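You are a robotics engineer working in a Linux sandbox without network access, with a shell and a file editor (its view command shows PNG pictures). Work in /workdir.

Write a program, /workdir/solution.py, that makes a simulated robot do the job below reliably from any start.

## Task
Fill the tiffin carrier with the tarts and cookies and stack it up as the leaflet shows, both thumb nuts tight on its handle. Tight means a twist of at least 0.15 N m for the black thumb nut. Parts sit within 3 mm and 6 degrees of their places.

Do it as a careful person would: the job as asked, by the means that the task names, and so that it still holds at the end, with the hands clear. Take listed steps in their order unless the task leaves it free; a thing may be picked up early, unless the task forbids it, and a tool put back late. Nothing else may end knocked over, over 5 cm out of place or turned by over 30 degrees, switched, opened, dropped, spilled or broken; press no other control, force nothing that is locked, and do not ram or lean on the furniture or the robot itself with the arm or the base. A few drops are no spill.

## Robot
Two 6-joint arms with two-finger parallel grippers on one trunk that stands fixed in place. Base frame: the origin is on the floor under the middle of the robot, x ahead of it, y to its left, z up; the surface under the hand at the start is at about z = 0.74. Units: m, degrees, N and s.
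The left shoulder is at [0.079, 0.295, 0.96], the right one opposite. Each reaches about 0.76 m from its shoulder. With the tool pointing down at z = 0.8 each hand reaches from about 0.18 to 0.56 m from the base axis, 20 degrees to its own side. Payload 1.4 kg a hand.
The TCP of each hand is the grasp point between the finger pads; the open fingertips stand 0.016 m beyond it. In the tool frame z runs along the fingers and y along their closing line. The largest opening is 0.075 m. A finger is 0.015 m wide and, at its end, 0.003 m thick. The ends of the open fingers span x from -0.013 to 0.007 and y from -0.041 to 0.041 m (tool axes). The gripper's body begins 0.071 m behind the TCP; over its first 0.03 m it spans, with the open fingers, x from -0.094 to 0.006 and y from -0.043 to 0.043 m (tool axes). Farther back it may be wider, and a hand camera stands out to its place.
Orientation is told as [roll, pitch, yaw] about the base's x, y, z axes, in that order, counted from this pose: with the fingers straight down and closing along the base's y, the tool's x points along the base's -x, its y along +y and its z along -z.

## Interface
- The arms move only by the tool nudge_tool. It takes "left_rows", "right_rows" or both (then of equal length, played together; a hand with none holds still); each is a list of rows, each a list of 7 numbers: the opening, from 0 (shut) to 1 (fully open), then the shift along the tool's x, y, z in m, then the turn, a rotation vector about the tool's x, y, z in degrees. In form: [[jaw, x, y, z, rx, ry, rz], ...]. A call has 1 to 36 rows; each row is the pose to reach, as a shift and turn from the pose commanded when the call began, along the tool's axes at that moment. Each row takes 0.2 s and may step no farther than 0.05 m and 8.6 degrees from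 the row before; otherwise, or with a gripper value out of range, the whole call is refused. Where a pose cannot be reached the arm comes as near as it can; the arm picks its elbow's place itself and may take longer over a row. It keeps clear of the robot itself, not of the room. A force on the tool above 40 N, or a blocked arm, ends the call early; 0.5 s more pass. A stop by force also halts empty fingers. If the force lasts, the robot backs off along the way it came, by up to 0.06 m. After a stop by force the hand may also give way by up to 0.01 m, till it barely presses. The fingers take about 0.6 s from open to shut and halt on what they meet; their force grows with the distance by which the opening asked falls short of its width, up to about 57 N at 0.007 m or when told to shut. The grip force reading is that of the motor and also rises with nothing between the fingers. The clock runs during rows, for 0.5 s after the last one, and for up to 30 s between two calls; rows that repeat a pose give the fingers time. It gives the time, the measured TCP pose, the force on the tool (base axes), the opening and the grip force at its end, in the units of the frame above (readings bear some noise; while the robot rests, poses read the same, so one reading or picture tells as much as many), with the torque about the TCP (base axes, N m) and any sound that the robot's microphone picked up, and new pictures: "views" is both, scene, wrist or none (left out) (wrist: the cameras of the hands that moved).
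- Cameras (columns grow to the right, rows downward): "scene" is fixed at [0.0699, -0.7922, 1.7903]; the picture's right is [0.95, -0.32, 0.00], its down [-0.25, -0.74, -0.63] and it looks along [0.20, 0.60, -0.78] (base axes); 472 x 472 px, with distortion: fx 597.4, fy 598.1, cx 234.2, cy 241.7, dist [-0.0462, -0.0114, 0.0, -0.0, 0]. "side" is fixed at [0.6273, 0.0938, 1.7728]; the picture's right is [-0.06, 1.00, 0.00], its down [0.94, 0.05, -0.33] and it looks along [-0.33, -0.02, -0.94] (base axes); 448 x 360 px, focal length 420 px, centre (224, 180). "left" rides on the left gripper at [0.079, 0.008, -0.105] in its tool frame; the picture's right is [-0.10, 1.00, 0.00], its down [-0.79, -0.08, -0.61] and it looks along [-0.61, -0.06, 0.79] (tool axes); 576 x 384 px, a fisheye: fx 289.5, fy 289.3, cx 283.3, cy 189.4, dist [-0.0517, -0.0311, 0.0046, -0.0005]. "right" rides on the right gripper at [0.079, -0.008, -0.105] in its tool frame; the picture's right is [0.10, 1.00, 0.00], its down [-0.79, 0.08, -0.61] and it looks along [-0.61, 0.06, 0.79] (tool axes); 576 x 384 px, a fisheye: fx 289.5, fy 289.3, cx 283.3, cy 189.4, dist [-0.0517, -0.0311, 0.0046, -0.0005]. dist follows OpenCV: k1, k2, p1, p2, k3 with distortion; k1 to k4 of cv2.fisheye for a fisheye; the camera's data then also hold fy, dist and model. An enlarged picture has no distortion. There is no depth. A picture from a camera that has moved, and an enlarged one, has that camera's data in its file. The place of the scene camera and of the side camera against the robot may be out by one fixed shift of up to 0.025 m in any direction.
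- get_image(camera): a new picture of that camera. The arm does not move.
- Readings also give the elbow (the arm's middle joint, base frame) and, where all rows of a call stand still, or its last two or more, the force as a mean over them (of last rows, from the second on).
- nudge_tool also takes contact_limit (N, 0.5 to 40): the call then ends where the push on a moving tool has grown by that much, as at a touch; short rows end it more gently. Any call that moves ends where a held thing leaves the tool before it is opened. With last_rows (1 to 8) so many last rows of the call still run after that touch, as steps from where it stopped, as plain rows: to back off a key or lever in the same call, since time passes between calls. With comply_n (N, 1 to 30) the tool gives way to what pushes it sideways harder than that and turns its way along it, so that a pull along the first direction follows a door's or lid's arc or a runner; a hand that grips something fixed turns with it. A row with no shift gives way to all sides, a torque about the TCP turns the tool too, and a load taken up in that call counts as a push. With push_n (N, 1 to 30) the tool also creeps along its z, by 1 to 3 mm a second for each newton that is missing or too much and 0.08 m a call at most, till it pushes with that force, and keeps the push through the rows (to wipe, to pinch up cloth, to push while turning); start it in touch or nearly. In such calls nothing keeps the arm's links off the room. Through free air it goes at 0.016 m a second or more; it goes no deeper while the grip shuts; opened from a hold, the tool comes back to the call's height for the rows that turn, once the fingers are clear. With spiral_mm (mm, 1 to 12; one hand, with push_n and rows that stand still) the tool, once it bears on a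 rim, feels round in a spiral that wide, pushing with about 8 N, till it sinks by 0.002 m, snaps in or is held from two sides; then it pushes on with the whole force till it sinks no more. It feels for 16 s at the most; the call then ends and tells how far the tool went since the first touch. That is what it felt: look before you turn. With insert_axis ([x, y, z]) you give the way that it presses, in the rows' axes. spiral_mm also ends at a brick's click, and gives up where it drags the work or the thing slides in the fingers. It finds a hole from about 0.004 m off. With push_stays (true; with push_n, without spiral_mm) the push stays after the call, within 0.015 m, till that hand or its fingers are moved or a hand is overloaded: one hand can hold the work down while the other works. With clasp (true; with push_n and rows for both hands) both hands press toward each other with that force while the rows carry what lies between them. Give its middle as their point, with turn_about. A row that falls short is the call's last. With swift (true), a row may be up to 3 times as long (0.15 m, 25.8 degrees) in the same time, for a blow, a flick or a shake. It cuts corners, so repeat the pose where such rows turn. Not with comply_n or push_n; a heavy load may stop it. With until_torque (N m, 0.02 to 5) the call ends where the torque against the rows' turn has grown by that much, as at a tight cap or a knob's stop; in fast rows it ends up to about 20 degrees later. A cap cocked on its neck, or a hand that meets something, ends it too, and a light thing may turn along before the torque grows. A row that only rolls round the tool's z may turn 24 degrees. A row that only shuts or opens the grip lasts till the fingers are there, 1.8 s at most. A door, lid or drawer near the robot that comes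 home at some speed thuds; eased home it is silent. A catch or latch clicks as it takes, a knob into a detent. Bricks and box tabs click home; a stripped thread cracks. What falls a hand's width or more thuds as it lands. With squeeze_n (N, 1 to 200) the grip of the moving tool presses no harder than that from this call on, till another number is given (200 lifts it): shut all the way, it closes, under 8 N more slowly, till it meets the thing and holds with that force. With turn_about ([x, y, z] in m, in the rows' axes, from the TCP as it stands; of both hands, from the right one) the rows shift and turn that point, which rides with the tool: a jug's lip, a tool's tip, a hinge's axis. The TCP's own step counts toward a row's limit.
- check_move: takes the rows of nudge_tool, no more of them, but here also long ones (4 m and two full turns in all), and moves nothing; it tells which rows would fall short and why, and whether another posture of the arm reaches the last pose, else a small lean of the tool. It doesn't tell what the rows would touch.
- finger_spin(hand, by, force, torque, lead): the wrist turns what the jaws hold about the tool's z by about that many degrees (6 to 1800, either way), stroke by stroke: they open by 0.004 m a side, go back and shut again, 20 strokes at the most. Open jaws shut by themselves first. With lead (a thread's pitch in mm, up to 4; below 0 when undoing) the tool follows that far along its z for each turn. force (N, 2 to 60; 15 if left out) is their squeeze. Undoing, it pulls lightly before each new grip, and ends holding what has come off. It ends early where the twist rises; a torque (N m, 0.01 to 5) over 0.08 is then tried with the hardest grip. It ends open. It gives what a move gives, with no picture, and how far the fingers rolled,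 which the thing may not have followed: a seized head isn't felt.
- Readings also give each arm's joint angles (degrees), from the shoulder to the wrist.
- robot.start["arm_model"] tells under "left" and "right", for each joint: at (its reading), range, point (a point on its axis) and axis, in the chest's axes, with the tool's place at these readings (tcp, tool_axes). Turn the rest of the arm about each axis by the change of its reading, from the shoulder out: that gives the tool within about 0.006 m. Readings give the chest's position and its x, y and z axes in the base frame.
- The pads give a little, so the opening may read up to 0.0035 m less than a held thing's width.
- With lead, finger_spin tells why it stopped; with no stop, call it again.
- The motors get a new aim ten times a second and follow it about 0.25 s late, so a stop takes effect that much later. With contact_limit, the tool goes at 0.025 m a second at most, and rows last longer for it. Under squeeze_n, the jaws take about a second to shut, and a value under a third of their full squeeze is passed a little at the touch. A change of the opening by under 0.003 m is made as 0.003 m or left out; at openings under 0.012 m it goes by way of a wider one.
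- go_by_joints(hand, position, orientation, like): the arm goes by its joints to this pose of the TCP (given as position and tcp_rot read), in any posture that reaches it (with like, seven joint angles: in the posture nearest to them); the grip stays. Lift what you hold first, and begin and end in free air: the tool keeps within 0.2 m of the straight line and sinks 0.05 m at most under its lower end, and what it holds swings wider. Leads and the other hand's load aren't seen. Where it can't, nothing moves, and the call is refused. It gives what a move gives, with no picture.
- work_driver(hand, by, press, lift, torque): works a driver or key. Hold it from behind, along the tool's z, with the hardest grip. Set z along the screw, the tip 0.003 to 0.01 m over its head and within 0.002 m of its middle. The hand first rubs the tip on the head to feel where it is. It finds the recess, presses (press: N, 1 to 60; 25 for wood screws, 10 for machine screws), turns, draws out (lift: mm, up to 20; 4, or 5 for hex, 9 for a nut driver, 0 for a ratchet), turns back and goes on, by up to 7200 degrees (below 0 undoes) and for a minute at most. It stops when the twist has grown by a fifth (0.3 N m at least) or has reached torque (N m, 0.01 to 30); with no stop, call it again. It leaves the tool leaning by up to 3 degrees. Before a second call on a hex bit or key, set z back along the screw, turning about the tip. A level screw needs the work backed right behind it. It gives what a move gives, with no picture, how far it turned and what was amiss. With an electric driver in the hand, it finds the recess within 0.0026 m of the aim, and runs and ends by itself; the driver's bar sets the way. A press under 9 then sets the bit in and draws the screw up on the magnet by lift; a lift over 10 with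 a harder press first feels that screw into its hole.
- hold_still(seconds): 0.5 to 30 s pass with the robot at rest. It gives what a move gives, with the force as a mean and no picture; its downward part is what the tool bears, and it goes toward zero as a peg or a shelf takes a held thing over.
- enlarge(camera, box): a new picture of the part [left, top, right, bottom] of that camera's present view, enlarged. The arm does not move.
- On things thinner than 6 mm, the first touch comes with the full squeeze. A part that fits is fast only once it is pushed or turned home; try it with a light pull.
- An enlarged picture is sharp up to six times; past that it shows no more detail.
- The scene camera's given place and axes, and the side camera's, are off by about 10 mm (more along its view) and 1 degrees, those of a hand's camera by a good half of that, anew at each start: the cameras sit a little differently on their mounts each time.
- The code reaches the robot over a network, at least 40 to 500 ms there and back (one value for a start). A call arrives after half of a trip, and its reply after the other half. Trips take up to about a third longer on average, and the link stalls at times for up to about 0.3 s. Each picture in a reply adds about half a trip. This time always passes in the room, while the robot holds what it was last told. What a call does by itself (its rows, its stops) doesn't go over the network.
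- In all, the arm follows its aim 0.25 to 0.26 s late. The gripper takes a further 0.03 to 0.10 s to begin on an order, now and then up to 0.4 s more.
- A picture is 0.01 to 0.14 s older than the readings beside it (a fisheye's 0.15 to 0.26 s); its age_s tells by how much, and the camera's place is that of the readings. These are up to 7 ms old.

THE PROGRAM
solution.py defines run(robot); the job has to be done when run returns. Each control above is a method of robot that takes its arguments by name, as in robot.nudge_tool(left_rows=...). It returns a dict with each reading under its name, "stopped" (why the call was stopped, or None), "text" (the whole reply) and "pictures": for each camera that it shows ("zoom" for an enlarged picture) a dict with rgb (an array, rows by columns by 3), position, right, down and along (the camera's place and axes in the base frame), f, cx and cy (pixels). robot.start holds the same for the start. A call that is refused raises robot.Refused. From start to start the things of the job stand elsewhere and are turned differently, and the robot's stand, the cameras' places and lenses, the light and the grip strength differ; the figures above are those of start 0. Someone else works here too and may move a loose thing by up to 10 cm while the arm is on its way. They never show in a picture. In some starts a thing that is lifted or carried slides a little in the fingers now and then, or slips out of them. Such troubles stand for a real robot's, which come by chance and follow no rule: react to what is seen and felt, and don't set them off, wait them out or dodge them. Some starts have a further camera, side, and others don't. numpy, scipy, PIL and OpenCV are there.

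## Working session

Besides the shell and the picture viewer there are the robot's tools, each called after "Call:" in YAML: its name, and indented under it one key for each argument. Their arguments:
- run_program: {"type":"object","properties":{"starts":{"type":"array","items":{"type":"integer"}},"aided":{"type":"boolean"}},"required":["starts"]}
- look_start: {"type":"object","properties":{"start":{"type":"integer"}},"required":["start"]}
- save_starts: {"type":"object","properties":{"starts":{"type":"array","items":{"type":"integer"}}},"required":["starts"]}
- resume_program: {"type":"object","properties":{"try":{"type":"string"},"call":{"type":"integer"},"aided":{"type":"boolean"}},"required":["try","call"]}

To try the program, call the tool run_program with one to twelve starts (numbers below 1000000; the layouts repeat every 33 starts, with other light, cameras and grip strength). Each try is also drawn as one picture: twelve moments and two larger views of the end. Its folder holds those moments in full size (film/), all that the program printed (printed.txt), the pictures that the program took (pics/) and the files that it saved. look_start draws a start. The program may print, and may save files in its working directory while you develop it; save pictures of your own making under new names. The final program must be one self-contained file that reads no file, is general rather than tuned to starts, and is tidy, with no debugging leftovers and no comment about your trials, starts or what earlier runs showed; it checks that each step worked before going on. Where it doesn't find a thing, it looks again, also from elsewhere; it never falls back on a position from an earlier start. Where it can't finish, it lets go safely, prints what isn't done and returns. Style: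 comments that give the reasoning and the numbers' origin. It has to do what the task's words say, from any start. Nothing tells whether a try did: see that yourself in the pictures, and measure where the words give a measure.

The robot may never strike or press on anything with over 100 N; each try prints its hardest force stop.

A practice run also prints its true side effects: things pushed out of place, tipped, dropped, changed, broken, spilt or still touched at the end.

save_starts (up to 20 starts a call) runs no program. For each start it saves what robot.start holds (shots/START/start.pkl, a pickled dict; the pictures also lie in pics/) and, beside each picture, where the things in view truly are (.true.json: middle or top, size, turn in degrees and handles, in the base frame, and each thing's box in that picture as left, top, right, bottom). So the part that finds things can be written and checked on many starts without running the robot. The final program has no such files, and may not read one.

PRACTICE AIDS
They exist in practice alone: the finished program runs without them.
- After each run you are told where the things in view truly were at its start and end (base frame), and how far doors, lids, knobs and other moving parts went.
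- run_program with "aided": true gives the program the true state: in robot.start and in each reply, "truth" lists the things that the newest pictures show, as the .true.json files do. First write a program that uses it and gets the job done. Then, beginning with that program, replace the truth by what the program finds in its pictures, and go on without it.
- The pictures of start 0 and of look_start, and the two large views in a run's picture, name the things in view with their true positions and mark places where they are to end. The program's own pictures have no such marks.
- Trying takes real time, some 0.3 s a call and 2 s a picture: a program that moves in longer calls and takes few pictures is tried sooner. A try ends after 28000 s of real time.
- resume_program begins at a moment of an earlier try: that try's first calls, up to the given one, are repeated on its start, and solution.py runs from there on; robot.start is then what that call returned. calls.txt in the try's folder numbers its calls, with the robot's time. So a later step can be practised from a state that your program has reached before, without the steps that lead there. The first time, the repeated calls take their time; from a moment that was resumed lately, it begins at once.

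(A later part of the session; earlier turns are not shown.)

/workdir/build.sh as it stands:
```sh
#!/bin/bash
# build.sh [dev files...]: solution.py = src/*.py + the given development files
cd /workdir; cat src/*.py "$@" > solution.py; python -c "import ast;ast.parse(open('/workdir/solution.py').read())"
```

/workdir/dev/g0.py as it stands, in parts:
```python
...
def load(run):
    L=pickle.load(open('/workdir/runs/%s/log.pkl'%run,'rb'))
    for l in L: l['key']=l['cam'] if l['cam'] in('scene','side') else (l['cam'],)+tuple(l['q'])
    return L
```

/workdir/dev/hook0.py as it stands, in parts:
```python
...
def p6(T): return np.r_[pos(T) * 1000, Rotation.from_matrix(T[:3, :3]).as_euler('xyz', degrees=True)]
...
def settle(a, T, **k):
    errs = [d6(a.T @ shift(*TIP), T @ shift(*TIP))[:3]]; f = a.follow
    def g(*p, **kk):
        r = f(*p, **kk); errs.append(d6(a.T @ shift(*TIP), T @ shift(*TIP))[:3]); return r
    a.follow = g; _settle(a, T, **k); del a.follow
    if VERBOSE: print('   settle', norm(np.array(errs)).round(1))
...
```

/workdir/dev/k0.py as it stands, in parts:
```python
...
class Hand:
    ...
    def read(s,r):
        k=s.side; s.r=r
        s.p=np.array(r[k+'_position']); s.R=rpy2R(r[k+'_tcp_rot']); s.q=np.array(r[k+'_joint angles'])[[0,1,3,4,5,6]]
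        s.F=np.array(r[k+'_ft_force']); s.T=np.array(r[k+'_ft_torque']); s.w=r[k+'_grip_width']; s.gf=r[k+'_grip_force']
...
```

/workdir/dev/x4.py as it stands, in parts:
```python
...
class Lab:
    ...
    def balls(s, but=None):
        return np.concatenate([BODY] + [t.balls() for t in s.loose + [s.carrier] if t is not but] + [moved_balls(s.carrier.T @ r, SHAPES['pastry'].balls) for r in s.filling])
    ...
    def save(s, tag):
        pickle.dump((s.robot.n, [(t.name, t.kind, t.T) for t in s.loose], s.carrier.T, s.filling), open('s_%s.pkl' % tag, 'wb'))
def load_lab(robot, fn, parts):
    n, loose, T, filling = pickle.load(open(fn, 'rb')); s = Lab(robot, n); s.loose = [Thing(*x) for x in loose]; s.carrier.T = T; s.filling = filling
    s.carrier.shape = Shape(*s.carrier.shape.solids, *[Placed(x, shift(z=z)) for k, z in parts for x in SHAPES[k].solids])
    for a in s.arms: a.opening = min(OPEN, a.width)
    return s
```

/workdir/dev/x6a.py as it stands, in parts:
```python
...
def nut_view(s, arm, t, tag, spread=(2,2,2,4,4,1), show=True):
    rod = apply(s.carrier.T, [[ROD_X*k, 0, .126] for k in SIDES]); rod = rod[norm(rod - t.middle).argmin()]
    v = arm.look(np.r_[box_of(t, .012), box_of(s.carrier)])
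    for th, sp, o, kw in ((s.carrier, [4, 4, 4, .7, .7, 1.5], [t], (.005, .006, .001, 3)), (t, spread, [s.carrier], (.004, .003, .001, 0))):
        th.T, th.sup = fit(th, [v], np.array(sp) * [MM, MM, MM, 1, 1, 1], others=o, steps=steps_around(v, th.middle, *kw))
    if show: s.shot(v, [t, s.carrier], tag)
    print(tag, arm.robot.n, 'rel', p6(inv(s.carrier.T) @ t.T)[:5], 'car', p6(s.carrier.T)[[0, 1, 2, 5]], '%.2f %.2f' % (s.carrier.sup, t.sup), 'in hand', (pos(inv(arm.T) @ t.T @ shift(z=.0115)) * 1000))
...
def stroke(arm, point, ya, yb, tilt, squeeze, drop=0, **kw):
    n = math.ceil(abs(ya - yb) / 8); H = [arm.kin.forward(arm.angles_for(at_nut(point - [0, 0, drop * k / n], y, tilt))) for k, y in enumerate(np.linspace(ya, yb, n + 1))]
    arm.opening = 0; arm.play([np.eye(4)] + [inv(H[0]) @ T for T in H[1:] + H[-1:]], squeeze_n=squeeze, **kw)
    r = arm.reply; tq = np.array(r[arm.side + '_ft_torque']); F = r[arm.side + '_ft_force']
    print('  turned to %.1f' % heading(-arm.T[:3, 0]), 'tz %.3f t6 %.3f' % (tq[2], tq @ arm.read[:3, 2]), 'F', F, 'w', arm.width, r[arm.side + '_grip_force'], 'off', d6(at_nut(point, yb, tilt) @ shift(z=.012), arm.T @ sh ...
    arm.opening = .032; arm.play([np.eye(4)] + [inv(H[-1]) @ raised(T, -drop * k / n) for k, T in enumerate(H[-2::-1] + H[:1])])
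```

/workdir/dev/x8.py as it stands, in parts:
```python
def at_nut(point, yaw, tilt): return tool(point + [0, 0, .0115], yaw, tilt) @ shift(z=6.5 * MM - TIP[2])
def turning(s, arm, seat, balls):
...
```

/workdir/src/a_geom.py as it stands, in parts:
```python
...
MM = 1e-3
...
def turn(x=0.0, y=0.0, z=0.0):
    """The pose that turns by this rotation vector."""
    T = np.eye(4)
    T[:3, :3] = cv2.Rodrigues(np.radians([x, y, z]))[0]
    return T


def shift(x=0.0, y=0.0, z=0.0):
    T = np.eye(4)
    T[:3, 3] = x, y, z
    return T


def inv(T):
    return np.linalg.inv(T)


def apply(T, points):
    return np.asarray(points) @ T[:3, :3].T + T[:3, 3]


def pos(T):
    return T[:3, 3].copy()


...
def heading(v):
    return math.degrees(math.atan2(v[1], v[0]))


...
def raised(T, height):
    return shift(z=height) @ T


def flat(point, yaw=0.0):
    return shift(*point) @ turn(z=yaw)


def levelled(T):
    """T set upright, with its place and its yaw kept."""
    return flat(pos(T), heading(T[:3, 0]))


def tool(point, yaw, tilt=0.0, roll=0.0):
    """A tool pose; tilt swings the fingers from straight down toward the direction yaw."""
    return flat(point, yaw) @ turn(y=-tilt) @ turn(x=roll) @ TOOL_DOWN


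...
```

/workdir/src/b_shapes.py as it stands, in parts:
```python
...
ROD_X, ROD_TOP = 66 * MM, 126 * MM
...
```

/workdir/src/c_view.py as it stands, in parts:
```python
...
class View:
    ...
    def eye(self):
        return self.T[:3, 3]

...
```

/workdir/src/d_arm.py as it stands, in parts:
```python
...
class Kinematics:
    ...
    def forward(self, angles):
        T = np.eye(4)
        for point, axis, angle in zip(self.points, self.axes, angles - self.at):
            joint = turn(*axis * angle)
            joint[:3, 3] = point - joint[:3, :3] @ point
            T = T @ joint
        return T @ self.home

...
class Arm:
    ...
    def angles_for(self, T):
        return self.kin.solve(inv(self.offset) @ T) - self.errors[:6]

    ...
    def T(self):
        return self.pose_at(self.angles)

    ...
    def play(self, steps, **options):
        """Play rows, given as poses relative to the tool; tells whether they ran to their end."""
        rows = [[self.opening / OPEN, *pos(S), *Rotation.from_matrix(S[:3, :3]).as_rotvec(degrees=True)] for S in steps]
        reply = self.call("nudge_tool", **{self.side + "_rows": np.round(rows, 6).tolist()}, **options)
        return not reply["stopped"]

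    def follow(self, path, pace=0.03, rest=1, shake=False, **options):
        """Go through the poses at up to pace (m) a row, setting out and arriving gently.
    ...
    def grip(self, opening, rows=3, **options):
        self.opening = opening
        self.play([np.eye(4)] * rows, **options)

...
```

Call:
resume_program:
  try: "017_start0"
  call: 254

```text
start 0: the program ran to its end; ended at 1267 s after 145 calls; force stops 0; side effects: none; picture: runs/018_start0/film.png
truly, at the start (base frame, m): tiffin carrier base middle [0.44, 0.05, 0.803], turned -90.0 degrees; green tiffin tier middle [0.304, 0.433, 0.755], turned 18.0 degrees; baked pineapple tart middle [0.394, -0.184, 0.759], turned 106.0 degrees; baked pineapple tart middle [0.228, -0.188, 0.751], turned -98.0 degrees; baked pineapple tart middle [0.243, 0.108, 0.751], turned -37.0 degrees; baked pineapple tart middle [0.553, -0.034, 0.751], turned 155.0 degrees; yellow tiffin tier middle [0.262, 0.234, 0.755], turned -75.0 degrees; chocolate tart middle [0.506, -0.097, 0.754], turned -96.0 degrees; chocolate tart middle [0.554, 0.081, 0.751], turned -48.0 degrees; chocolate tart middle [0.627, -0.234, 0.751], turned 127.0 degrees; chocolate tart middle [0.33, -0.331, 0.751], turned -125.0 degrees; pink tiffin tier middle [0.497, 0.372, 0.755], turned 0.0 degrees; cashew cookie middle [0.253, -0.009, 0.751], turned 142.0 degrees; cashew cookie middle [0.51, -0.17, 0.751], turned 29.0 degrees; cashew cookie middle [0.276, -0.278, 0.751], turned 82.0 degrees; cashew cookie middle [0.27, -0.337, 0.751], turned -170.0 degrees
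truly, at the end (base frame, m): tiffin carrier base middle [0.44, 0.057, 0.803], turned -90.0 degrees; green tiffin tier middle [0.441, 0.057, 0.763], turned -90.0 degrees; baked pineapple tart middle [0.243, 0.108, 0.751], turned -37.0 degrees; baked pineapple tart middle [0.553, -0.034, 0.751], turned 155.0 degrees; yellow tiffin tier middle [0.441, 0.057, 0.793], turned -90.0 degrees; chocolate tart middle [0.506, -0.097, 0.754], turned -96.0 degrees; chocolate tart middle [0.553, 0.081, 0.751], turned -48.0 degrees; chocolate tart middle [0.627, -0.234, 0.751], turned 127.0 degrees; chocolate tart middle [0.33, -0.331, 0.751], turned -125.0 degrees; pink tiffin tier middle [0.441, 0.057, 0.823], turned -90.0 degrees; cashew cookie middle [0.253, -0.009, 0.751], turned 142.0 degrees; cashew cookie middle [0.51, -0.17, 0.751], turned 29.0 degrees; cashew cookie middle [0.276, -0.278, 0.751], turned 82.0 degrees; cashew cookie middle [0.27, -0.337, 0.751], turned -170.0 degrees; blue tiffin lid middle [0.44, 0.057, 0.852], turned 91.0 degrees; tiffin handle middle [0.44, 0.057, 0.875], turned -89.0 degrees
6 -0.019 F [0.3, 0.5, 1.2] w 0.0 10.4 off [ 0.17 -1.7  -0.1 ]
spun 342 rel [ 70.69   1.26 127.48   0.02   4.98] car [436.58  51.72 741.39 -88.59] 0.71 0.17 in hand [ 1.07 -1.35  8.53]
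  turned to 15.3 tz 0.000 t6 0.018 F [-0.6, -1.5, 0.3] w 0.0 10.8 off [-0.41 -0.89  0.28]
  turned to 15.2 tz 0.040 t6 -0.019 F [-2.1, -0.7, 0.3] w 0.0 10.2 off [ 0.57 -0.6  -0.63]
  turned to 15.2 tz 0.040 t6 -0.036 F [-1.2, -1.6, 0.2] w 0.0 11.4 off [-0.4   0.03 -0.71]
  turned to 15.1 tz 0.030 t6 -0.031 F [1.3, 0.5, 1.4] w 0.0 11.9 off [ 0.7  -0.28 -0.71]
spun 351 rel [ 71.33   0.82 126.69  -0.     5.  ] car [436.41  51.88 741.47 -88.6 ] 0.70 0.17 in hand [ 1.06 -1.31  8.34]
  turned to 14.9 tz 0.020 t6 -0.035 F [-5.7, -3.7, -1.7] w 0.0 11.7 off [ 1.66 -1.94 -0.25]
  turned to 15.1 tz 0.030 t6 -0.017 F [-0.8, -0.8, 0.2] w 0.0 11.8 off [ 1.69 -0.35  0.07]
  turned to 15.1 tz 0.000 t6 0.017 F [-1.7, -2.2, -0.9] w 0.0 33.0 off [ 1.67 -0.29 -0.44]
  turned to 15.0 tz 0.000 t6 0.016 F [-1.3, -1.5, -0.3] w 0.0 11.0 off [ 0.99 -0.94 -0.33]
spun 364 rel [ 71.3    0.21 126.63  -0.07   4.98] car [436.36  51.8  741.48 -88.52] 0.70 0.20 in hand [ 0.86 -1.09  8.62]
  turned to 15.3 tz 0.020 t6 -0.002 F [-1.1, -1.4, 0.1] w 0.0 11.2 off [-0.09 -0.83  0.97]
  turned to 15.0 tz 0.030 t6 -0.029 F [-2.4, -3.0, -0.1] w 0.0 10.9 off [-0.   -1.83  0.56]
  turned to 15.1 tz 0.020 t6 -0.009 F [-1.1, -1.3, -0.5] w 0.0 10.7 off [ 0.21 -1.23  0.57]
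  turned to 15.2 tz 0.020 t6 -0.012 F [1.3, -0.1, 0.2] w 0.0 11.3 off [0.26 0.32 1.2 ]
spun 377 rel [ 71.66   0.22 122.05  -0.06   5.01] car [436.42  51.65 742.41 -88.44] 0.70 0.18 in hand [ 2.86 -2.08 11.79]
  turned to 15.1 tz 0.020 t6 -0.009 F [-1.5, -1.9, -0.1] w 0.0 11.1 off [ 1.6  -1.19  1.63]
  turned to 14.9 tz 0.000 t6 -0.015 F [3.0, 1.5, -0.4] w 0.0008 0.0 off [ 0.19 -0.82  0.92]
  turned to 15.2 tz 0.070 t6 -0.042 F [-0.7, -1.2, -0.8] w 0.0 9.6 off [0.62 0.34 0.74]
  turned to 15.1 tz 0.050 t6 -0.033 F [-1.9, -1.7, 0.1] w 0.0 11.7 off [ 0.43 -0.71  1.15]
spun 389 rel [ 72.16   0.35 118.5    0.02   5.01] car [436.57  51.65 741.98 -88.41] 0.70 0.30 in hand [ 4.56 -1.43 12.89]
  turned to 15.0 tz 0.050 t6 -0.027 F [-2.5, -1.9, -0.5] w 0.0 8.2 off [-0.22  0.68  2.17]
  turned to 15.2 tz 0.010 t6 0.008 F [-0.6, -1.0, 0.0] w 0.0 8.1 off [0.36 0.27 1.46]
  turned to 14.8 tz 0.050 t6 -0.008 F [-2.3, -2.7, -0.1] w 0.0 10.9 off [ 0.85 -0.83  0.96]
  turned to 15.0 tz 0.040 t6 -0.041 F [-1.2, -0.2, 1.7] w 0.0 11.1 off [-0.35  0.91  1.35]
39 30 125 15 399
```

```bash
cd /workdir; head -16 runs/018_start0/printed.txt | cut -c1-170
```

```text
left (11.0, 20, np.int64(-50), np.int64(-110)) (23.0, 0, np.int64(95), np.int64(-15))
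right (20.0, 30, np.int64(125), np.int64(15)) (2.3, 47, np.int64(15), np.int64(-15))
right 0.029195712116866612 [436.43 -14.88 882.12   0.   -20.    30.  ]
  fit nut [ 0.04  1.07  1.8   0.23 -0.27 -0.  ] 0.76
gripped n 262 T [563.81 -83.41 764.74   0.05 -20.6   30.13] F [2.5, 0.5, 0.6] Tq [0.01, 0.05, -0.03] w 0.0223 56.8
lifted n 263 T [562.66 -83.55 800.     0.15 -19.7   30.13] F [-0.7, -0.7, -1.4] Tq [0.02, -0.02, 0.01] w 0.0223 57.1
over 265 rel [ 67.35  -6.35 139.93  -1.87   3.51] car [442.57  53.48 742.3  -88.72] 0.69 0.84 in hand [ 1.18  0.5  10.83]
over 268 rel [ 66.24  -0.95 130.65  -1.98   4.22] car [442.68  54.33 741.44 -88.53] 0.69 0.87 in hand [ 1.51  0.59 10.7 ]
sank 0.0010067685641177437
down n 273 T [442.12 -14.12 890.25  -0.07 -20.9   29.94] F [1.0, 0.1, 5.1] Tq [-0.06, 0.1, -0.01] w 0.0223 57.3
down 274 rel [ 66.18   0.59 127.6   -1.55   3.7 ] car [442.45  54.42 741.3  -88.49] 0.70 0.87 in hand [ 1.38  0.62 10.49]
  [275 nudge_tool] heard: thud
open 276 rel [ 67.56   3.59 130.45  -0.64   6.  ] car [442.51  54.11 741.91 -88.48] 0.69 0.40 in hand [-1.39 -2.37  8.34]
spun 278 rel [ 66.1    7.14 134.74  -0.33   5.05] car [436.07  52.32 742.11 -88.42] 0.70 0.17 in hand [-7.57 -0.33 -4.57]
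  turned to 15.1 tz 0.010 t6 -0.013 F [-2.9, -2.2, -0.6] w 0.0 5.2 off [ 0.18 -1.02 -0.5 ]
  turned to 15.1 tz 0.050 t6 -0.041 F [0.4, 0.0, 0.5] w 0.0 32.6 off [ 0.18 -0.88  0.39]
```

```bash
cd /workdir && sed -n 266,276p runs/018_start0/calls.txt | cut -c1-100; cat > dev/x9.py <<'E'
def run(robot):
    s = load_lab(robot, '/workdir/runs/017_start0/s_k11.pkl', [('tier',.008),('tier',.038),('tier',.068),('lid',.098),('handle',.1055)])
    s.robot.n = 268; L, R = s.arms; arm = R; R.opening = 0; b = [t for t in s.loose if t.name == 'nut'][0]
    s.carrier.T = flat([.4426, .0543, .7414], -88.5)
    rod = lambda z: apply(s.carrier.T, [ROD_X, 0, z])
    b.T = flat(apply(arm.T, [.001, .0005, .011]) - [0, 0, .0115]); held = inv(arm.T) @ b.T; P1 = tool([0, 0, 0], 30, 20)
    for how, dx, dy in [('none', 0, 0), ('none', -1, 0), ('none', 1, 0), ('none', -2, 0), ('spiral', 0, 2), ('spiral', 2, 0), ('wiggle', 0, 2), ('wiggle', 2, 0), ('wiggle', -2, -1), ('wiggle', 0, 0)]:
        print('==', how, dx, dy)
        b.T = arm.T @ held; nut_view(s, arm, b, 'over', (2, 2, 2, .5, .5, 1), show=False); held = inv(arm.T) @ b.T
        P = P1.copy(); P[:3, 3] += rod(.129) - pos(P @ held) + turn(z=30)[:3, :3] @ [dx * MM, dy * MM, 0]; arm.settle(P)
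        z = arm.T[2, 3]
        if how == 'spiral':
            arm.play([np.eye(4)] * 2, push_n=6, spiral_mm=4, insert_axis=(-arm.T[2, :3]).tolist())
        else:
            arm.follow([raised(arm.T, -.008)], pace=.003)
            if how == 'wiggle':
                print('first', z - arm.T[2, 3]); T = arm.T
                arm.play([inv(T) @ shift(r * math.cos(a), r * math.sin(a), 0) @ T for r, a in zip(np.r_[np.linspace(.001, .005, 34), .002, 0], np.arange(36) * .8)])
        print('sank %.4f' % (z - arm.T[2, 3]), arm.reply['right_ft_force'])
        b.T = arm.T @ held; nut_view(s, arm, b, 'down', (2, 2, 2, .5, .5, 1), show=False); held = inv(arm.T) @ b.T
        arm.follow([raised(arm.T, z + .004 - arm.T[2, 3])], pace=.004, shake=True)
E
./build.sh dev/hook0.py dev/x4.py dev/x6a.py dev/x9.py
```

```text
266 744.6 s nudge_tool
267 747.3 s nudge_tool
268 747.6 s enlarge
269 751.1 s nudge_tool
270 753.9 s nudge_tool
271 756.7 s nudge_tool
272 759.4 s nudge_tool
273 762.0 s nudge_tool
274 762.3 s enlarge
275 765.0 s nudge_tool
276 765.3 s enlarge
```

Call:
resume_program:
  try: "018_start0"
  call: 268

```text
start 0: the program ran to its end; ended at 983 s after 77 calls; force stops 0; side effects: tiffin nut0 is still touched; picture: runs/019_start0/film.png
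truly, at the start (base frame, m): tiffin carrier base middle [0.44, 0.05, 0.803], turned -90.0 degrees; green tiffin tier middle [0.304, 0.433, 0.755], turned 18.0 degrees; baked pineapple tart middle [0.394, -0.184, 0.759], turned 106.0 degrees; baked pineapple tart middle [0.228, -0.188, 0.751], turned -98.0 degrees; baked pineapple tart middle [0.243, 0.108, 0.751], turned -37.0 degrees; baked pineapple tart middle [0.553, -0.034, 0.751], turned 155.0 degrees; yellow tiffin tier middle [0.262, 0.234, 0.755], turned -75.0 degrees; chocolate tart middle [0.506, -0.097, 0.754], turned -96.0 degrees; chocolate tart middle [0.554, 0.081, 0.751], turned -48.0 degrees; chocolate tart middle [0.627, -0.234, 0.751], turned 127.0 degrees; chocolate tart middle [0.33, -0.331, 0.751], turned -125.0 degrees; pink tiffin tier middle [0.497, 0.372, 0.755], turned 0.0 degrees; cashew cookie middle [0.253, -0.009, 0.751], turned 142.0 degrees; cashew cookie middle [0.51, -0.17, 0.751], turned 29.0 degrees; cashew cookie middle [0.276, -0.278, 0.751], turned 82.0 degrees; cashew cookie middle [0.27, -0.337, 0.751], turned -170.0 degrees
truly, at the end (base frame, m): tiffin carrier base middle [0.437, 0.049, 0.803], turned -92.0 degrees; green tiffin tier middle [0.438, 0.049, 0.763], turned -92.0 degrees; baked pineapple tart middle [0.243, 0.108, 0.751], turned -37.0 degrees; baked pineapple tart middle [0.553, -0.034, 0.751], turned 155.0 degrees; yellow tiffin tier middle [0.438, 0.049, 0.793], turned -92.0 degrees; chocolate tart middle [0.506, -0.097, 0.754], turned -96.0 degrees; chocolate tart middle [0.554, 0.081, 0.751], turned -48.0 degrees; chocolate tart middle [0.627, -0.234, 0.751], turned 127.0 degrees; chocolate tart middle [0.33, -0.331, 0.751], turned -125.0 degrees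; pink tiffin tier middle [0.438, 0.049, 0.823], turned -92.0 degrees; cashew cookie middle [0.253, -0.009, 0.751], turned 142.0 degrees; cashew cookie middle [0.51, -0.17, 0.751], turned 29.0 degrees; cashew cookie middle [0.276, -0.278, 0.751], turned 82.0 degrees; cashew cookie middle [0.27, -0.337, 0.751], turned -170.0 degrees; blue tiffin lid middle [0.437, 0.049, 0.852], turned 88.0 degrees; tiffin handle middle [0.437, 0.049, 0.875], turned -92.0 degrees
.99 742.24 -88.8 ] 0.69 0.77 in hand [ 1.15  0.34 12.25]
sank 0.0046 [-3.3, -3.3, 0.5]
down 286 rel [ 64.81   2.14 125.59   0.23   0.1 ] car [442.51  53.27 742.06 -88.77] 0.69 0.78 in hand [ 0.57  0.48 11.84]
== none -2 0
over 288 rel [ 65.31   2.47 131.27   0.26   0.05] car [442.43  53.36 742.15 -88.71] 0.70 0.75 in hand [ 0.9   0.48 12.24]
sank 0.0045 [1.7, 1.3, 2.2]
down 294 rel [ 65.92  -0.74 124.28   0.52   0.17] car [442.18  53.39 742.32 -88.76] 0.69 0.78 in hand [ 0.89  0.3  12.12]
== spiral 0 2
over 296 rel [ 65.7   -1.41 131.3    0.39   0.21] car [442.61  53.13 742.35 -88.78] 0.69 0.74 in hand [ 0.87  0.25 12.27]
  [299 nudge_tool] the right tool went since the first touch: [-0.0004, 0.0003, -0.0002]
sank 0.0057 [-0.1, 0.2, 9.7]
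down 300 rel [ 62.22   0.79 126.38   2.95  -5.85] car [440.22  55.31 740.22 -88.22] 0.69 0.76 in hand [ 0.73  1.07 12.18]
== spiral 2 0
over 302 rel [ 63.12  -2.31 125.34   2.53  -4.1 ] car [440.6   54.15 741.26 -88.38] 0.68 0.73 in hand [ 0.77  0.57 12.02]
  [307 nudge_tool] the right tool went since the first touch: [0.0002, 0.0005, -0.0004]
sank 0.0012 [1.7, 1.3, 8.0]
down 308 rel [ 63.49  -0.48 125.53   0.68  -2.85] car [440.58  54.6  740.58 -88.44] 0.69 0.79 in hand [ 0.91  1.37 12.43]
== wiggle 0 2
over 310 rel [ 63.49  -0.5  125.36   0.8   -2.51] car [440.84  53.9  740.85 -88.45] 0.69 0.75 in hand [ 0.84  0.61 12.43]
first 0.007295793330618028
sank 0.0071 [4.4, 2.1, 3.3]
down 317 rel [ 66.01   0.18 117.39  -0.13   0.13] car [439.07  54.08 741.61 -89.38] 0.70 0.78 in hand [ 0.93  0.49 12.51]
== wiggle 2 0
over 319 rel [ 67.    -0.96 119.    -1.23   1.33] car [438.58  54.35 741.81 -90.36] 0.69 0.70 in hand [ 0.81  0.39 11.76]
first 0.0035970133716124453
sank 0.0033 [1.5, 1.8, 3.2]
down 326 rel [ 61.45   3.02 126.94   0.45  -0.31] car [440.16  52.66 741.49 -91.  ] 0.69 0.74 in hand [ 0.96  0.46 11.87]
== wiggle -2 -1
over 328 rel [ 63.3    1.6  128.48   0.25   0.2 ] car [440.17  51.7  742.32 -91.31] 0.69 0.75 in hand [ 1.2   0.84 11.92]
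first 0.006097199953624899
sank 0.0125 [2.1, 1.8, 1.3]
down 335 rel [ 66.56  -0.56 118.46  -0.     0.61] car [439.54  51.14 741.69 -91.68] 0.70 0.74 in hand [ 1.07  1.01 11.89]
== wiggle 0 0
over 337 rel [ 67.32   0.79 141.46   0.29   0.13] car [439.86  51.15 741.99 -91.8 ] 0.68 0.77 in hand [ 1.15  0.41 12.05]
first 0.004498691730292381
sank 0.0105 [1.9, 1.7, -0.1]
down 344 rel [ 66.34  -0.11 118.17   0.     0.65] car [439.62  51.52 742.08 -91.85] 0.70 0.76 in hand [ 1.21  0.52 12.21]
```

```bash
cd /workdir; head -20 runs/019_start0/printed.txt | cut -c1-270
```

```text
== none 0 0
over 269 rel [ 65.43   0.58 128.95   0.04   0.44] car [442.23  53.25 741.99 -88.73] 0.69 0.78 in hand [ 0.94  0.68 11.43]
sank 0.0034 [1.0, 1.1, 2.7]
down 272 rel [ 64.95   1.54 125.96  -0.03   0.57] car [442.61  53.03 742.02 -88.75] 0.69 0.78 in hand [ 0.84  0.49 11.61]
== none -1 0
over 274 rel [ 65.63   0.81 128.27  -0.1    0.77] car [442.43  53.03 742.13 -88.82] 0.69 0.79 in hand [ 1.09  0.62 11.97]
sank 0.0070 [1.6, 0.2, 0.1]
down 278 rel [ 66.21  -0.31 121.96   0.11   0.12] car [442.65  53.1  742.04 -88.88] 0.70 0.78 in hand [ 0.91  0.68 12.11]
== none 1 0
over 280 rel [ 67.22  -0.01 130.62  -0.05   0.29] car [442.78  52.99 742.24 -88.8 ] 0.69 0.77 in hand [ 1.15  0.34 12.25]
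sank 0.0046 [-3.3, -3.3, 0.5]
down 286 rel [ 64.81   2.14 125.59   0.23   0.1 ] car [442.51  53.27 742.06 -88.77] 0.69 0.78 in hand [ 0.57  0.48 11.84]
== none -2 0
over 288 rel [ 65.31   2.47 131.27   0.26   0.05] car [442.43  53.36 742.15 -88.71] 0.70 0.75 in hand [ 0.9   0.48 12.24]
sank 0.0045 [1.7, 1.3, 2.2]
down 294 rel [ 65.92  -0.74 124.28   0.52   0.17] car [442.18  53.39 742.32 -88.76] 0.69 0.78 in hand [ 0.89  0.3  12.12]
== spiral 0 2
over 296 rel [ 65.7   -1.41 131.3    0.39   0.21] car [442.61  53.13 742.35 -88.78] 0.69 0.74 in hand [ 0.87  0.25 12.27]
  [299 nudge_tool] the right tool went since the first touch: [-0.0004, 0.0003, -0.0002]
sank 0.0057 [-0.1, 0.2, 9.7]
```

```bash
cd /workdir && cat > dev/x9.py <<'E'
def sway(arm, d, radius, rows=20):
    T = arm.T; q = arm.kin.forward
    P = [shift(*d * min(1, (k + 1) / 3)) @ shift(r * math.cos(k * 1.1), r * math.sin(k * 1.1)) @ T for k, r in enumerate(radius * np.r_[0, 0, .6, np.linspace(1, .15, rows - 4), 0])]
    arm.play([inv(q(arm.angles)) @ q(arm.angles_for(p)) for p in P])
def run(robot):
    s = load_lab(robot, '/workdir/runs/017_start0/s_k11.pkl', [('tier',.008),('tier',.038),('tier',.068),('lid',.098),('handle',.1055)])
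    s.robot.n = 268; L, R = s.arms; arm = R; R.opening = 0; b = [t for t in s.loose if t.name == 'nut'][0]
    s.carrier.T = flat([.4426, .0543, .7414], -88.5)
    rod = lambda z: apply(s.carrier.T, [ROD_X, 0, z])
    b.T = flat(apply(arm.T, [.001, .0005, .011]) - [0, 0, .0115]); held = inv(arm.T) @ b.T; P1 = tool([0, 0, 0], 30, 20)
    rng = np.random.default_rng(1); import io, contextlib
    def see():
        nonlocal held
        b.T = arm.T @ held
        with contextlib.redirect_stdout(io.StringIO()): nut_view(s, arm, b, 'over', (2, 2, 2, .5, .5, 1), show=False)
        held = inv(arm.T) @ b.T; return pos(b.T) - rod(.126)
    for trial in range(10):
        radius = (.003, .002)[trial % 2]; log = []
        see(); P = P1.copy(); P[:3, 3] += rod(.130) - pos(P @ held); arm.follow([P], rest=0, shake=True)
        d = see(); z = arm.T[2, 3]; log.append(d * 1000); total = -d[2] - .004
        sway(arm, -d + np.r_[rng.normal(0, .0007, 2), -.004], radius)
        for k in range(5):
            d = see(); log.append(d * 1000)
            if d[2] < -.0025: break
            sway(arm, -d * [1, 1, 0], radius)
        print(trial, radius, ' '.join('%.1f,%.1f,%.1f |' % tuple(x) for x in log), p6(s.carrier.T)[[0, 1, 5]])
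        if trial < 9: sway(arm, np.array([0, 0, -total + .001]), 0, 6)
    sway(arm, np.array([0, 0, -.0085 - d[2] - .001]), .001, 10); print(see())
    s.loose.remove(b); s.loose.append(b); s.save('on'); print(s.robot.n)
E
./build.sh dev/hook0.py dev/x4.py dev/x6a.py dev/x9.py
```

```text
(no output)
```

Call:
resume_program:
  try: "018_start0"
  call: 268

```text
start 0: the program ran to its end; ended at 955 s after 91 calls; force stops 0; side effects: tiffin nut0 is still touched; picture: runs/020_start0/film.png
truly, at the start (base frame, m): tiffin carrier base middle [0.44, 0.05, 0.803], turned -90.0 degrees; green tiffin tier middle [0.304, 0.433, 0.755], turned 18.0 degrees; baked pineapple tart middle [0.394, -0.184, 0.759], turned 106.0 degrees; baked pineapple tart middle [0.228, -0.188, 0.751], turned -98.0 degrees; baked pineapple tart middle [0.243, 0.108, 0.751], turned -37.0 degrees; baked pineapple tart middle [0.553, -0.034, 0.751], turned 155.0 degrees; yellow tiffin tier middle [0.262, 0.234, 0.755], turned -75.0 degrees; chocolate tart middle [0.506, -0.097, 0.754], turned -96.0 degrees; chocolate tart middle [0.554, 0.081, 0.751], turned -48.0 degrees; chocolate tart middle [0.627, -0.234, 0.751], turned 127.0 degrees; chocolate tart middle [0.33, -0.331, 0.751], turned -125.0 degrees; pink tiffin tier middle [0.497, 0.372, 0.755], turned 0.0 degrees; cashew cookie middle [0.253, -0.009, 0.751], turned 142.0 degrees; cashew cookie middle [0.51, -0.17, 0.751], turned 29.0 degrees; cashew cookie middle [0.276, -0.278, 0.751], turned 82.0 degrees; cashew cookie middle [0.27, -0.337, 0.751], turned -170.0 degrees
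truly, at the end (base frame, m): tiffin carrier base middle [0.44, 0.051, 0.803], turned -89.0 degrees; green tiffin tier middle [0.441, 0.051, 0.763], turned -89.0 degrees; baked pineapple tart middle [0.243, 0.108, 0.751], turned -37.0 degrees; baked pineapple tart middle [0.553, -0.034, 0.751], turned 155.0 degrees; yellow tiffin tier middle [0.44, 0.052, 0.793], turned -89.0 degrees; chocolate tart middle [0.506, -0.097, 0.754], turned -96.0 degrees; chocolate tart middle [0.554, 0.081, 0.751], turned -48.0 degrees; chocolate tart middle [0.627, -0.234, 0.751], turned 127.0 degrees; chocolate tart middle [0.33, -0.331, 0.751], turned -125.0 degrees; pink tiffin tier middle [0.44, 0.052, 0.823], turned -89.0 degrees; cashew cookie middle [0.253, -0.009, 0.751], turned 142.0 degrees; cashew cookie middle [0.51, -0.17, 0.751], turned 29.0 degrees; cashew cookie middle [0.276, -0.278, 0.751], turned 82.0 degrees; cashew cookie middle [0.27, -0.337, 0.751], turned -170.0 degrees; blue tiffin lid middle [0.44, 0.052, 0.852], turned 91.0 degrees; tiffin handle middle [0.44, 0.052, 0.875], turned -89.0 degrees
0 0.003 1.2,0.0,4.0 | 2.1,1.0,-0.2 | 2.2,1.1,-0.2 | -0.7,-0.5,-4.6 | [441.73  54.06 -88.68]
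1 0.002 -1.5,-0.7,5.8 | -0.6,-0.1,-1.6 | -0.4,-0.7,-1.2 | 0.9,0.5,-0.6 | 0.6,0.2,-2.0 | -0.5,-0.4,-2.8 | [442.6   53.45 -88.77]
2 0.003 1.3,0.3,8.2 | 0.3,0.3,-4.6 | [442.12  54.78 -88.4 ]
3 0.002 -0.5,1.0,6.3 | 0.5,1.5,-0.7 | -0.3,0.3,-1.0 | 0.3,0.1,-1.6 | 0.2,-0.1,-2.3 | 0.1,-0.2,-2.8 | [442.64  52.89 -88.8 ]
4 0.003 1.6,1.0,10.2 | 0.2,-0.2,-5.1 | [442.32  53.56 -88.95]
5 0.002 1.0,0.8,7.8 | 1.0,0.9,-1.1 | -0.4,-0.3,-3.2 | [442.36  54.05 -88.78]
6 0.003 0.1,0.1,8.8 | 0.0,0.1,-4.8 | [441.86  53.96 -88.85]
7 0.002 -0.2,0.4,7.0 | 0.9,1.2,-1.8 | 0.1,0.2,-2.8 | [442.53  53.53 -88.95]
8 0.003 -0.7,-1.5,6.1 | 1.4,0.3,-0.4 | 0.4,0.1,-2.7 | [442.    54.08 -88.84]
9 0.002 0.7,1.8,7.3 | -0.1,0.4,-2.0 | 0.0,-0.1,-1.9 | -0.1,-0.2,-3.1 | [442.36  53.7  -88.94]
[-0.   -0.   -0.01]
359
```

```bash
cd /workdir
python - <<'E'
a=open('dev/x8.py').read(); b=open('dev/x9.py').read()
open('dev/x6a.py','a').write(a[:a.index('def run(')]+b[:b.index('def run(')])
E
cat > dev/x10.py <<'E'
def run(robot):
    s = load_lab(robot, '/workdir/runs/020_start0/s_on.pkl', [('tier',.008),('tier',.038),('tier',.068),('lid',.098),('handle',.1055)])
    L, R = s.arms; arm = R; b = s.loose[-1]; rod = lambda z: apply(s.carrier.T, [ROD_X, 0, z])
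    arm.grip(.032)
    _, tilt, ya, yb = turning(s, arm, rod(.111), s.balls(b))
    arm.follow([raised(arm.T, .02), raised(at_nut(pos(b.T), ya, tilt), .02), at_nut(pos(b.T), ya, tilt)], pace=.01, shake=True)
    for k in range(31):
        if k % 5 == 0 or k > 21:
            nut_view(s, arm, b, 'spun', (1, 1, 2, .5, .5, 1), show=False); arm.settle(at_nut(pos(b.T), ya, tilt), within=.001, tries=2); s.save('k%d' % k)
        stroke(arm, pos(b.T), ya, yb, tilt, 12, .0003)
E
./build.sh dev/hook0.py dev/x4.py dev/x6a.py dev/x10.py
```

```text
(no output)
```

Call:
resume_program:
  try: "020_start0"
  call: 359

```text
start 0: the program ran to its end; ended at 1311 s after 99 calls; force stops 0; side effects: none; picture: runs/021_start0/film.png
truly, at the start (base frame, m): tiffin carrier base middle [0.44, 0.05, 0.803], turned -90.0 degrees; green tiffin tier middle [0.304, 0.433, 0.755], turned 18.0 degrees; baked pineapple tart middle [0.394, -0.184, 0.759], turned 106.0 degrees; baked pineapple tart middle [0.228, -0.188, 0.751], turned -98.0 degrees; baked pineapple tart middle [0.243, 0.108, 0.751], turned -37.0 degrees; baked pineapple tart middle [0.553, -0.034, 0.751], turned 155.0 degrees; yellow tiffin tier middle [0.262, 0.234, 0.755], turned -75.0 degrees; chocolate tart middle [0.506, -0.097, 0.754], turned -96.0 degrees; chocolate tart middle [0.554, 0.081, 0.751], turned -48.0 degrees; chocolate tart middle [0.627, -0.234, 0.751], turned 127.0 degrees; chocolate tart middle [0.33, -0.331, 0.751], turned -125.0 degrees; pink tiffin tier middle [0.497, 0.372, 0.755], turned 0.0 degrees; cashew cookie middle [0.253, -0.009, 0.751], turned 142.0 degrees; cashew cookie middle [0.51, -0.17, 0.751], turned 29.0 degrees; cashew cookie middle [0.276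, -0.278, 0.751], turned 82.0 degrees; cashew cookie middle [0.27, -0.337, 0.751], turned -170.0 degrees
truly, at the end (base frame, m): tiffin carrier base middle [0.438, 0.045, 0.803], turned -98.0 degrees; green tiffin tier middle [0.438, 0.044, 0.763], turned -98.0 degrees; baked pineapple tart middle [0.243, 0.108, 0.751], turned -37.0 degrees; baked pineapple tart middle [0.553, -0.034, 0.751], turned 155.0 degrees; yellow tiffin tier middle [0.438, 0.045, 0.793], turned -98.0 degrees; chocolate tart middle [0.506, -0.097, 0.754], turned -96.0 degrees; chocolate tart middle [0.554, 0.081, 0.751], turned -48.0 degrees; chocolate tart middle [0.627, -0.234, 0.751], turned 127.0 degrees; chocolate tart middle [0.33, -0.331, 0.751], turned -125.0 degrees; pink tiffin tier middle [0.438, 0.045, 0.823], turned -98.0 degrees; cashew cookie middle [0.253, -0.009, 0.751], turned 142.0 degrees; cashew cookie middle [0.51, -0.17, 0.751], turned 29.0 degrees; cashew cookie middle [0.276, -0.278, 0.751], turned 82.0 degrees; cashew cookie middle [0.27, -0.337, 0.751], turned -170.0 degrees; blue tiffin lid middle [0.438, 0.045, 0.852], turned 83.0 degrees; tiffin handle middle [0.438, 0.045, 0.876], turned -97.0 degrees
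 turned to 15.3 tz 0.050 t6 -0.108 F [-0.7, -1.2, -0.9] w 0.0227 14.3 off [2.55 2.22 1.94]
  turned to 15.1 tz 0.070 t6 -0.036 F [-5.6, -4.1, -0.4] w 0.0232 14.0 off [2.32 2.28 2.02]
  turned to 15.3 tz 0.070 t6 -0.068 F [-1.0, -0.3, -0.5] w 0.0228 12.5 off [1.37 2.11 2.5 ]
spun 414 rel [ 66.73   0.7  112.84   0.26  -2.42] car [435.93  49.32 742.22 -90.96] 0.69 0.79 in hand [ 2.77  2.08 12.32]
  turned to 16.2 tz 0.170 t6 -0.136 F [-1.8, -1.6, 0.1] w 0.0232 13.1 off [-1.03  1.61 -2.3 ]
  turned to 16.3 tz 0.200 t6 -0.124 F [-5.7, -4.1, 0.2] w 0.0235 10.9 off [-2.85  1.73 -1.33]
spun 421 rel [ 67.94   1.79 113.6    0.3   -2.47] car [435.09  48.53 741.53 -93.12] 0.69 0.80 in hand [-0.34  2.94  7.58]
  turned to 16.0 tz 0.150 t6 -0.083 F [-4.1, -4.0, 0.1] w 0.0234 9.8 off [-0.14  1.81 -0.31]
spun 425 rel [ 67.68   1.39 113.41   0.13  -2.59] car [435.02  48.03 741.68 -93.29] 0.70 0.81 in hand [0.54 0.6  9.72]
  turned to 16.3 tz 0.150 t6 -0.142 F [-1.4, -1.1, 0.1] w 0.023 11.7 off [ 2.51  3.66 -0.12]
spun 428 rel [ 68.05   1.83 113.63   0.02  -2.6 ] car [434.67  48.51 741.91 -93.47] 0.68 0.81 in hand [-0.55  1.11  8.63]
  turned to 16.2 tz 0.170 t6 -0.139 F [3.2, 2.7, 1.9] w 0.0232 8.9 off [-2.51  2.58 -0.42]
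spun 433 rel [ 67.43   1.47 113.25  -0.11  -2.77] car [434.93  47.35 742.25 -94.39] 0.70 0.81 in hand [ 0.84  0.93 10.07]
  turned to 16.5 tz 0.180 t6 -0.100 F [1.4, -1.0, 0.3] w 0.023 6.9 off [-6.08  1.1  -1.24]
spun 438 rel [ 68.06   1.91 113.77  -0.15  -2.75] car [434.31  47.61 741.83 -94.7 ] 0.69 0.81 in hand [-0.2   0.83 10.51]
  turned to 16.2 tz 0.140 t6 -0.083 F [-2.5, -1.1, 0.1] w 0.0231 8.4 off [-1.98  1.47 -0.41]
spun 443 rel [ 67.24   1.29 113.12  -0.26  -2.92] car [434.33  46.21 742.47 -95.21] 0.70 0.81 in hand [ 1.69  0.94 10.12]
  turned to 15.6 tz 0.140 t6 -0.088 F [-2.2, -1.7, 0.6] w 0.023 9.7 off [-4.68  1.11 -2.34]
spun 448 rel [ 67.18   1.25 113.01  -0.41  -3.05] car [434.16  45.86 742.74 -95.83] 0.69 0.81 in hand [0.53 0.36 9.69]
  turned to 15.3 tz 0.060 t6 -0.037 F [0.0, -1.1, -0.3] w 0.0231 8.8 off [2.44 3.43 0.22]
spun 451 rel [ 66.9    1.06 112.87  -0.47  -3.03] car [434.51  45.12 742.63 -96.34] 0.70 0.82 in hand [-0.25  0.22  9.25]
  turned to 15.1 tz 0.030 t6 -0.020 F [-1.9, -1.3, 0.6] w 0.023 10.6 off [1.25 2.59 1.1 ]
spun 454 rel [ 67.65   1.87 113.45  -0.38  -2.98] car [433.96  45.18 742.16 -97.1 ] 0.70 0.82 in hand [0.15 2.42 8.87]
  turned to 15.5 tz 0.060 t6 -0.035 F [-2.3, -0.8, -0.5] w 0.023 8.2 off [-2.12  1.32  2.35]
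```

```bash
cd /workdir; head -26 runs/021_start0/printed.txt | cut -c1-130
```

```text
spun 362 rel [ 68.12   1.91 119.9    0.82  -1.79] car [436.04  53.55 741.22 -89.11] 0.69 0.79 in hand [0.14 2.76 9.42]
  turned to 15.5 tz 0.060 t6 -0.074 F [-1.5, -0.4, 0.0] w 0.023 14.5 off [ 0.93  0.69 -3.64]
  turned to 15.3 tz 0.060 t6 -0.016 F [-4.7, -4.1, 0.3] w 0.0231 14.7 off [ 1.64  2.18 -0.98]
  turned to 15.5 tz 0.090 t6 -0.124 F [-1.6, -1.3, 0.2] w 0.0232 14.0 off [ 1.95  1.22 -3.53]
  turned to 15.1 tz 0.040 t6 -0.026 F [1.2, 0.1, 0.0] w 0.0228 13.3 off [ 1.69  1.36 -2.31]
  turned to 15.4 tz 0.070 t6 -0.086 F [-1.8, -1.5, 0.4] w 0.023 14.3 off [ 2.25  0.99 -3.52]
spun 375 rel [ 66.92   0.78 117.4    0.79  -2.12] car [436.13  51.02 741.59 -89.6 ] 0.69 0.76 in hand [ 0.24 -0.04  9.16]
  turned to 15.4 tz 0.050 t6 -0.040 F [-1.8, -2.1, -0.2] w 0.0232 14.4 off [1.02 1.67 2.35]
  turned to 15.3 tz 0.060 t6 -0.079 F [3.9, 3.3, 1.1] w 0.0227 13.7 off [3.28 2.25 2.59]
  turned to 15.6 tz 0.090 t6 -0.103 F [-2.2, -2.3, 0.5] w 0.0232 9.7 off [2.23 2.4  2.46]
  turned to 15.5 tz 0.040 t6 -0.096 F [-0.1, -1.2, 0.7] w 0.0231 12.9 off [2.05 2.39 1.18]
  turned to 15.1 tz 0.050 t6 -0.046 F [-3.7, -4.3, 0.6] w 0.0227 13.8 off [3.31 1.86 2.21]
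spun 388 rel [ 66.84   0.77 115.76   0.51  -2.28] car [435.81  50.63 742.33 -89.89] 0.68 0.77 in hand [ 2.66  1.28 11.26]
  turned to 15.5 tz 0.090 t6 -0.043 F [-4.2, -4.4, 1.2] w 0.0232 15.0 off [ 0.49  2.34 -0.95]
  turned to 15.4 tz 0.030 t6 -0.048 F [-1.4, -0.8, -0.5] w 0.023 13.4 off [2.78 2.22 1.7 ]
  turned to 15.2 tz 0.030 t6 -0.008 F [-1.0, -0.9, -0.4] w 0.023 13.8 off [2.49 2.48 1.51]
  turned to 15.6 tz 0.080 t6 -0.048 F [0.5, -1.1, -0.4] w 0.0232 13.9 off [1.13 2.55 1.47]
  turned to 14.9 tz 0.000 t6 0.022 F [-4.7, -3.6, -0.6] w 0.023 8.5 off [3.1  1.07 0.62]
spun 401 rel [ 67.48   1.32 114.81   0.48  -2.2 ] car [435.4   50.42 741.63 -90.41] 0.68 0.77 in hand [ 2.01  2.83 10.99]
  turned to 15.1 tz 0.090 t6 -0.042 F [-1.8, -0.9, -0.1] w 0.0231 15.2 off [0.52 2.76 3.51]
  turned to 15.1 tz 0.050 t6 -0.085 F [-1.9, -1.3, 0.2] w 0.0231 13.5 off [2.77 2.59 2.66]
  turned to 15.3 tz 0.050 t6 -0.108 F [-0.7, -1.2, -0.9] w 0.0227 14.3 off [2.55 2.22 1.94]
  turned to 15.1 tz 0.070 t6 -0.036 F [-5.6, -4.1, -0.4] w 0.0232 14.0 off [2.32 2.28 2.02]
  turned to 15.3 tz 0.070 t6 -0.068 F [-1.0, -0.3, -0.5] w 0.0228 12.5 off [1.37 2.11 2.5 ]
spun 414 rel [ 66.73   0.7  112.84   0.26  -2.42] car [435.93  49.32 742.22 -90.96] 0.69 0.79 in hand [ 2.77  2.08 12.32]
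  turned to 16.2 tz 0.170 t6 -0.136 F [-1.8, -1.6, 0.1] w 0.0232 13.1 off [-1.03  1.61 -2.3 ]
```

```bash
cd /workdir && cat > dev/x11.py <<'E'
def run(robot):
    s = load_lab(robot, '/workdir/runs/021_start0/s_k25.pkl', [('tier',.008),('tier',.038),('tier',.068),('lid',.098),('handle',.1055)])
    L, R = s.arms; arm = R; b = s.loose[-1]; print(s.robot.n)
    s.carrier.T = levelled(s.carrier.T); b.T = levelled(b.T)
    nut_view(s, arm, b, 'spun', (1, 1, 2, .5, .5, 1), show=False); p = pos(b.T)
    arm.follow([at_nut(p, y, 30) for y in (115, 105, 95, 85)], shake=True)
    nut_view(s, arm, b, 'spun', (1, 1, 2, .5, .5, 1), show=False); p = pos(b.T); arm.settle(at_nut(p, 85, 30), within=.001)
    arm.grip(0, squeeze_n=200); ys = 85 - np.r_[0, np.cumsum([1] * 6 + [2] * 6 + [4] * 3 + [-1] * 4)]
    H = [arm.kin.forward(arm.angles_for(at_nut(p, y, 30))) for y in ys]
    for k in range(1, len(H)):
        arm.play([inv(H[k - 1]) @ H[k]] * 3); r = arm.reply; tq = np.array(r['right_ft_torque'])
        print(ys[k], '%.1f' % heading(-arm.T[:3, 0]), 'tz %.2f t6 %.2f' % (tq[2], tq @ arm.read[:3, 2]), r['right_ft_force'], end=' ')
        if k % 3 == 0:
            nut_view(s, arm, b, '', (1, 1, 2, .5, .5, 1), show=False)
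        else: print()
    print([k for k in r])
E
./build.sh dev/hook0.py dev/x4.py dev/x6a.py dev/x11.py; python -c "
import pickle;print(pickle.load(open('runs/021_start0/s_k25.pkl','rb'))[0])"
```

```text
435
```

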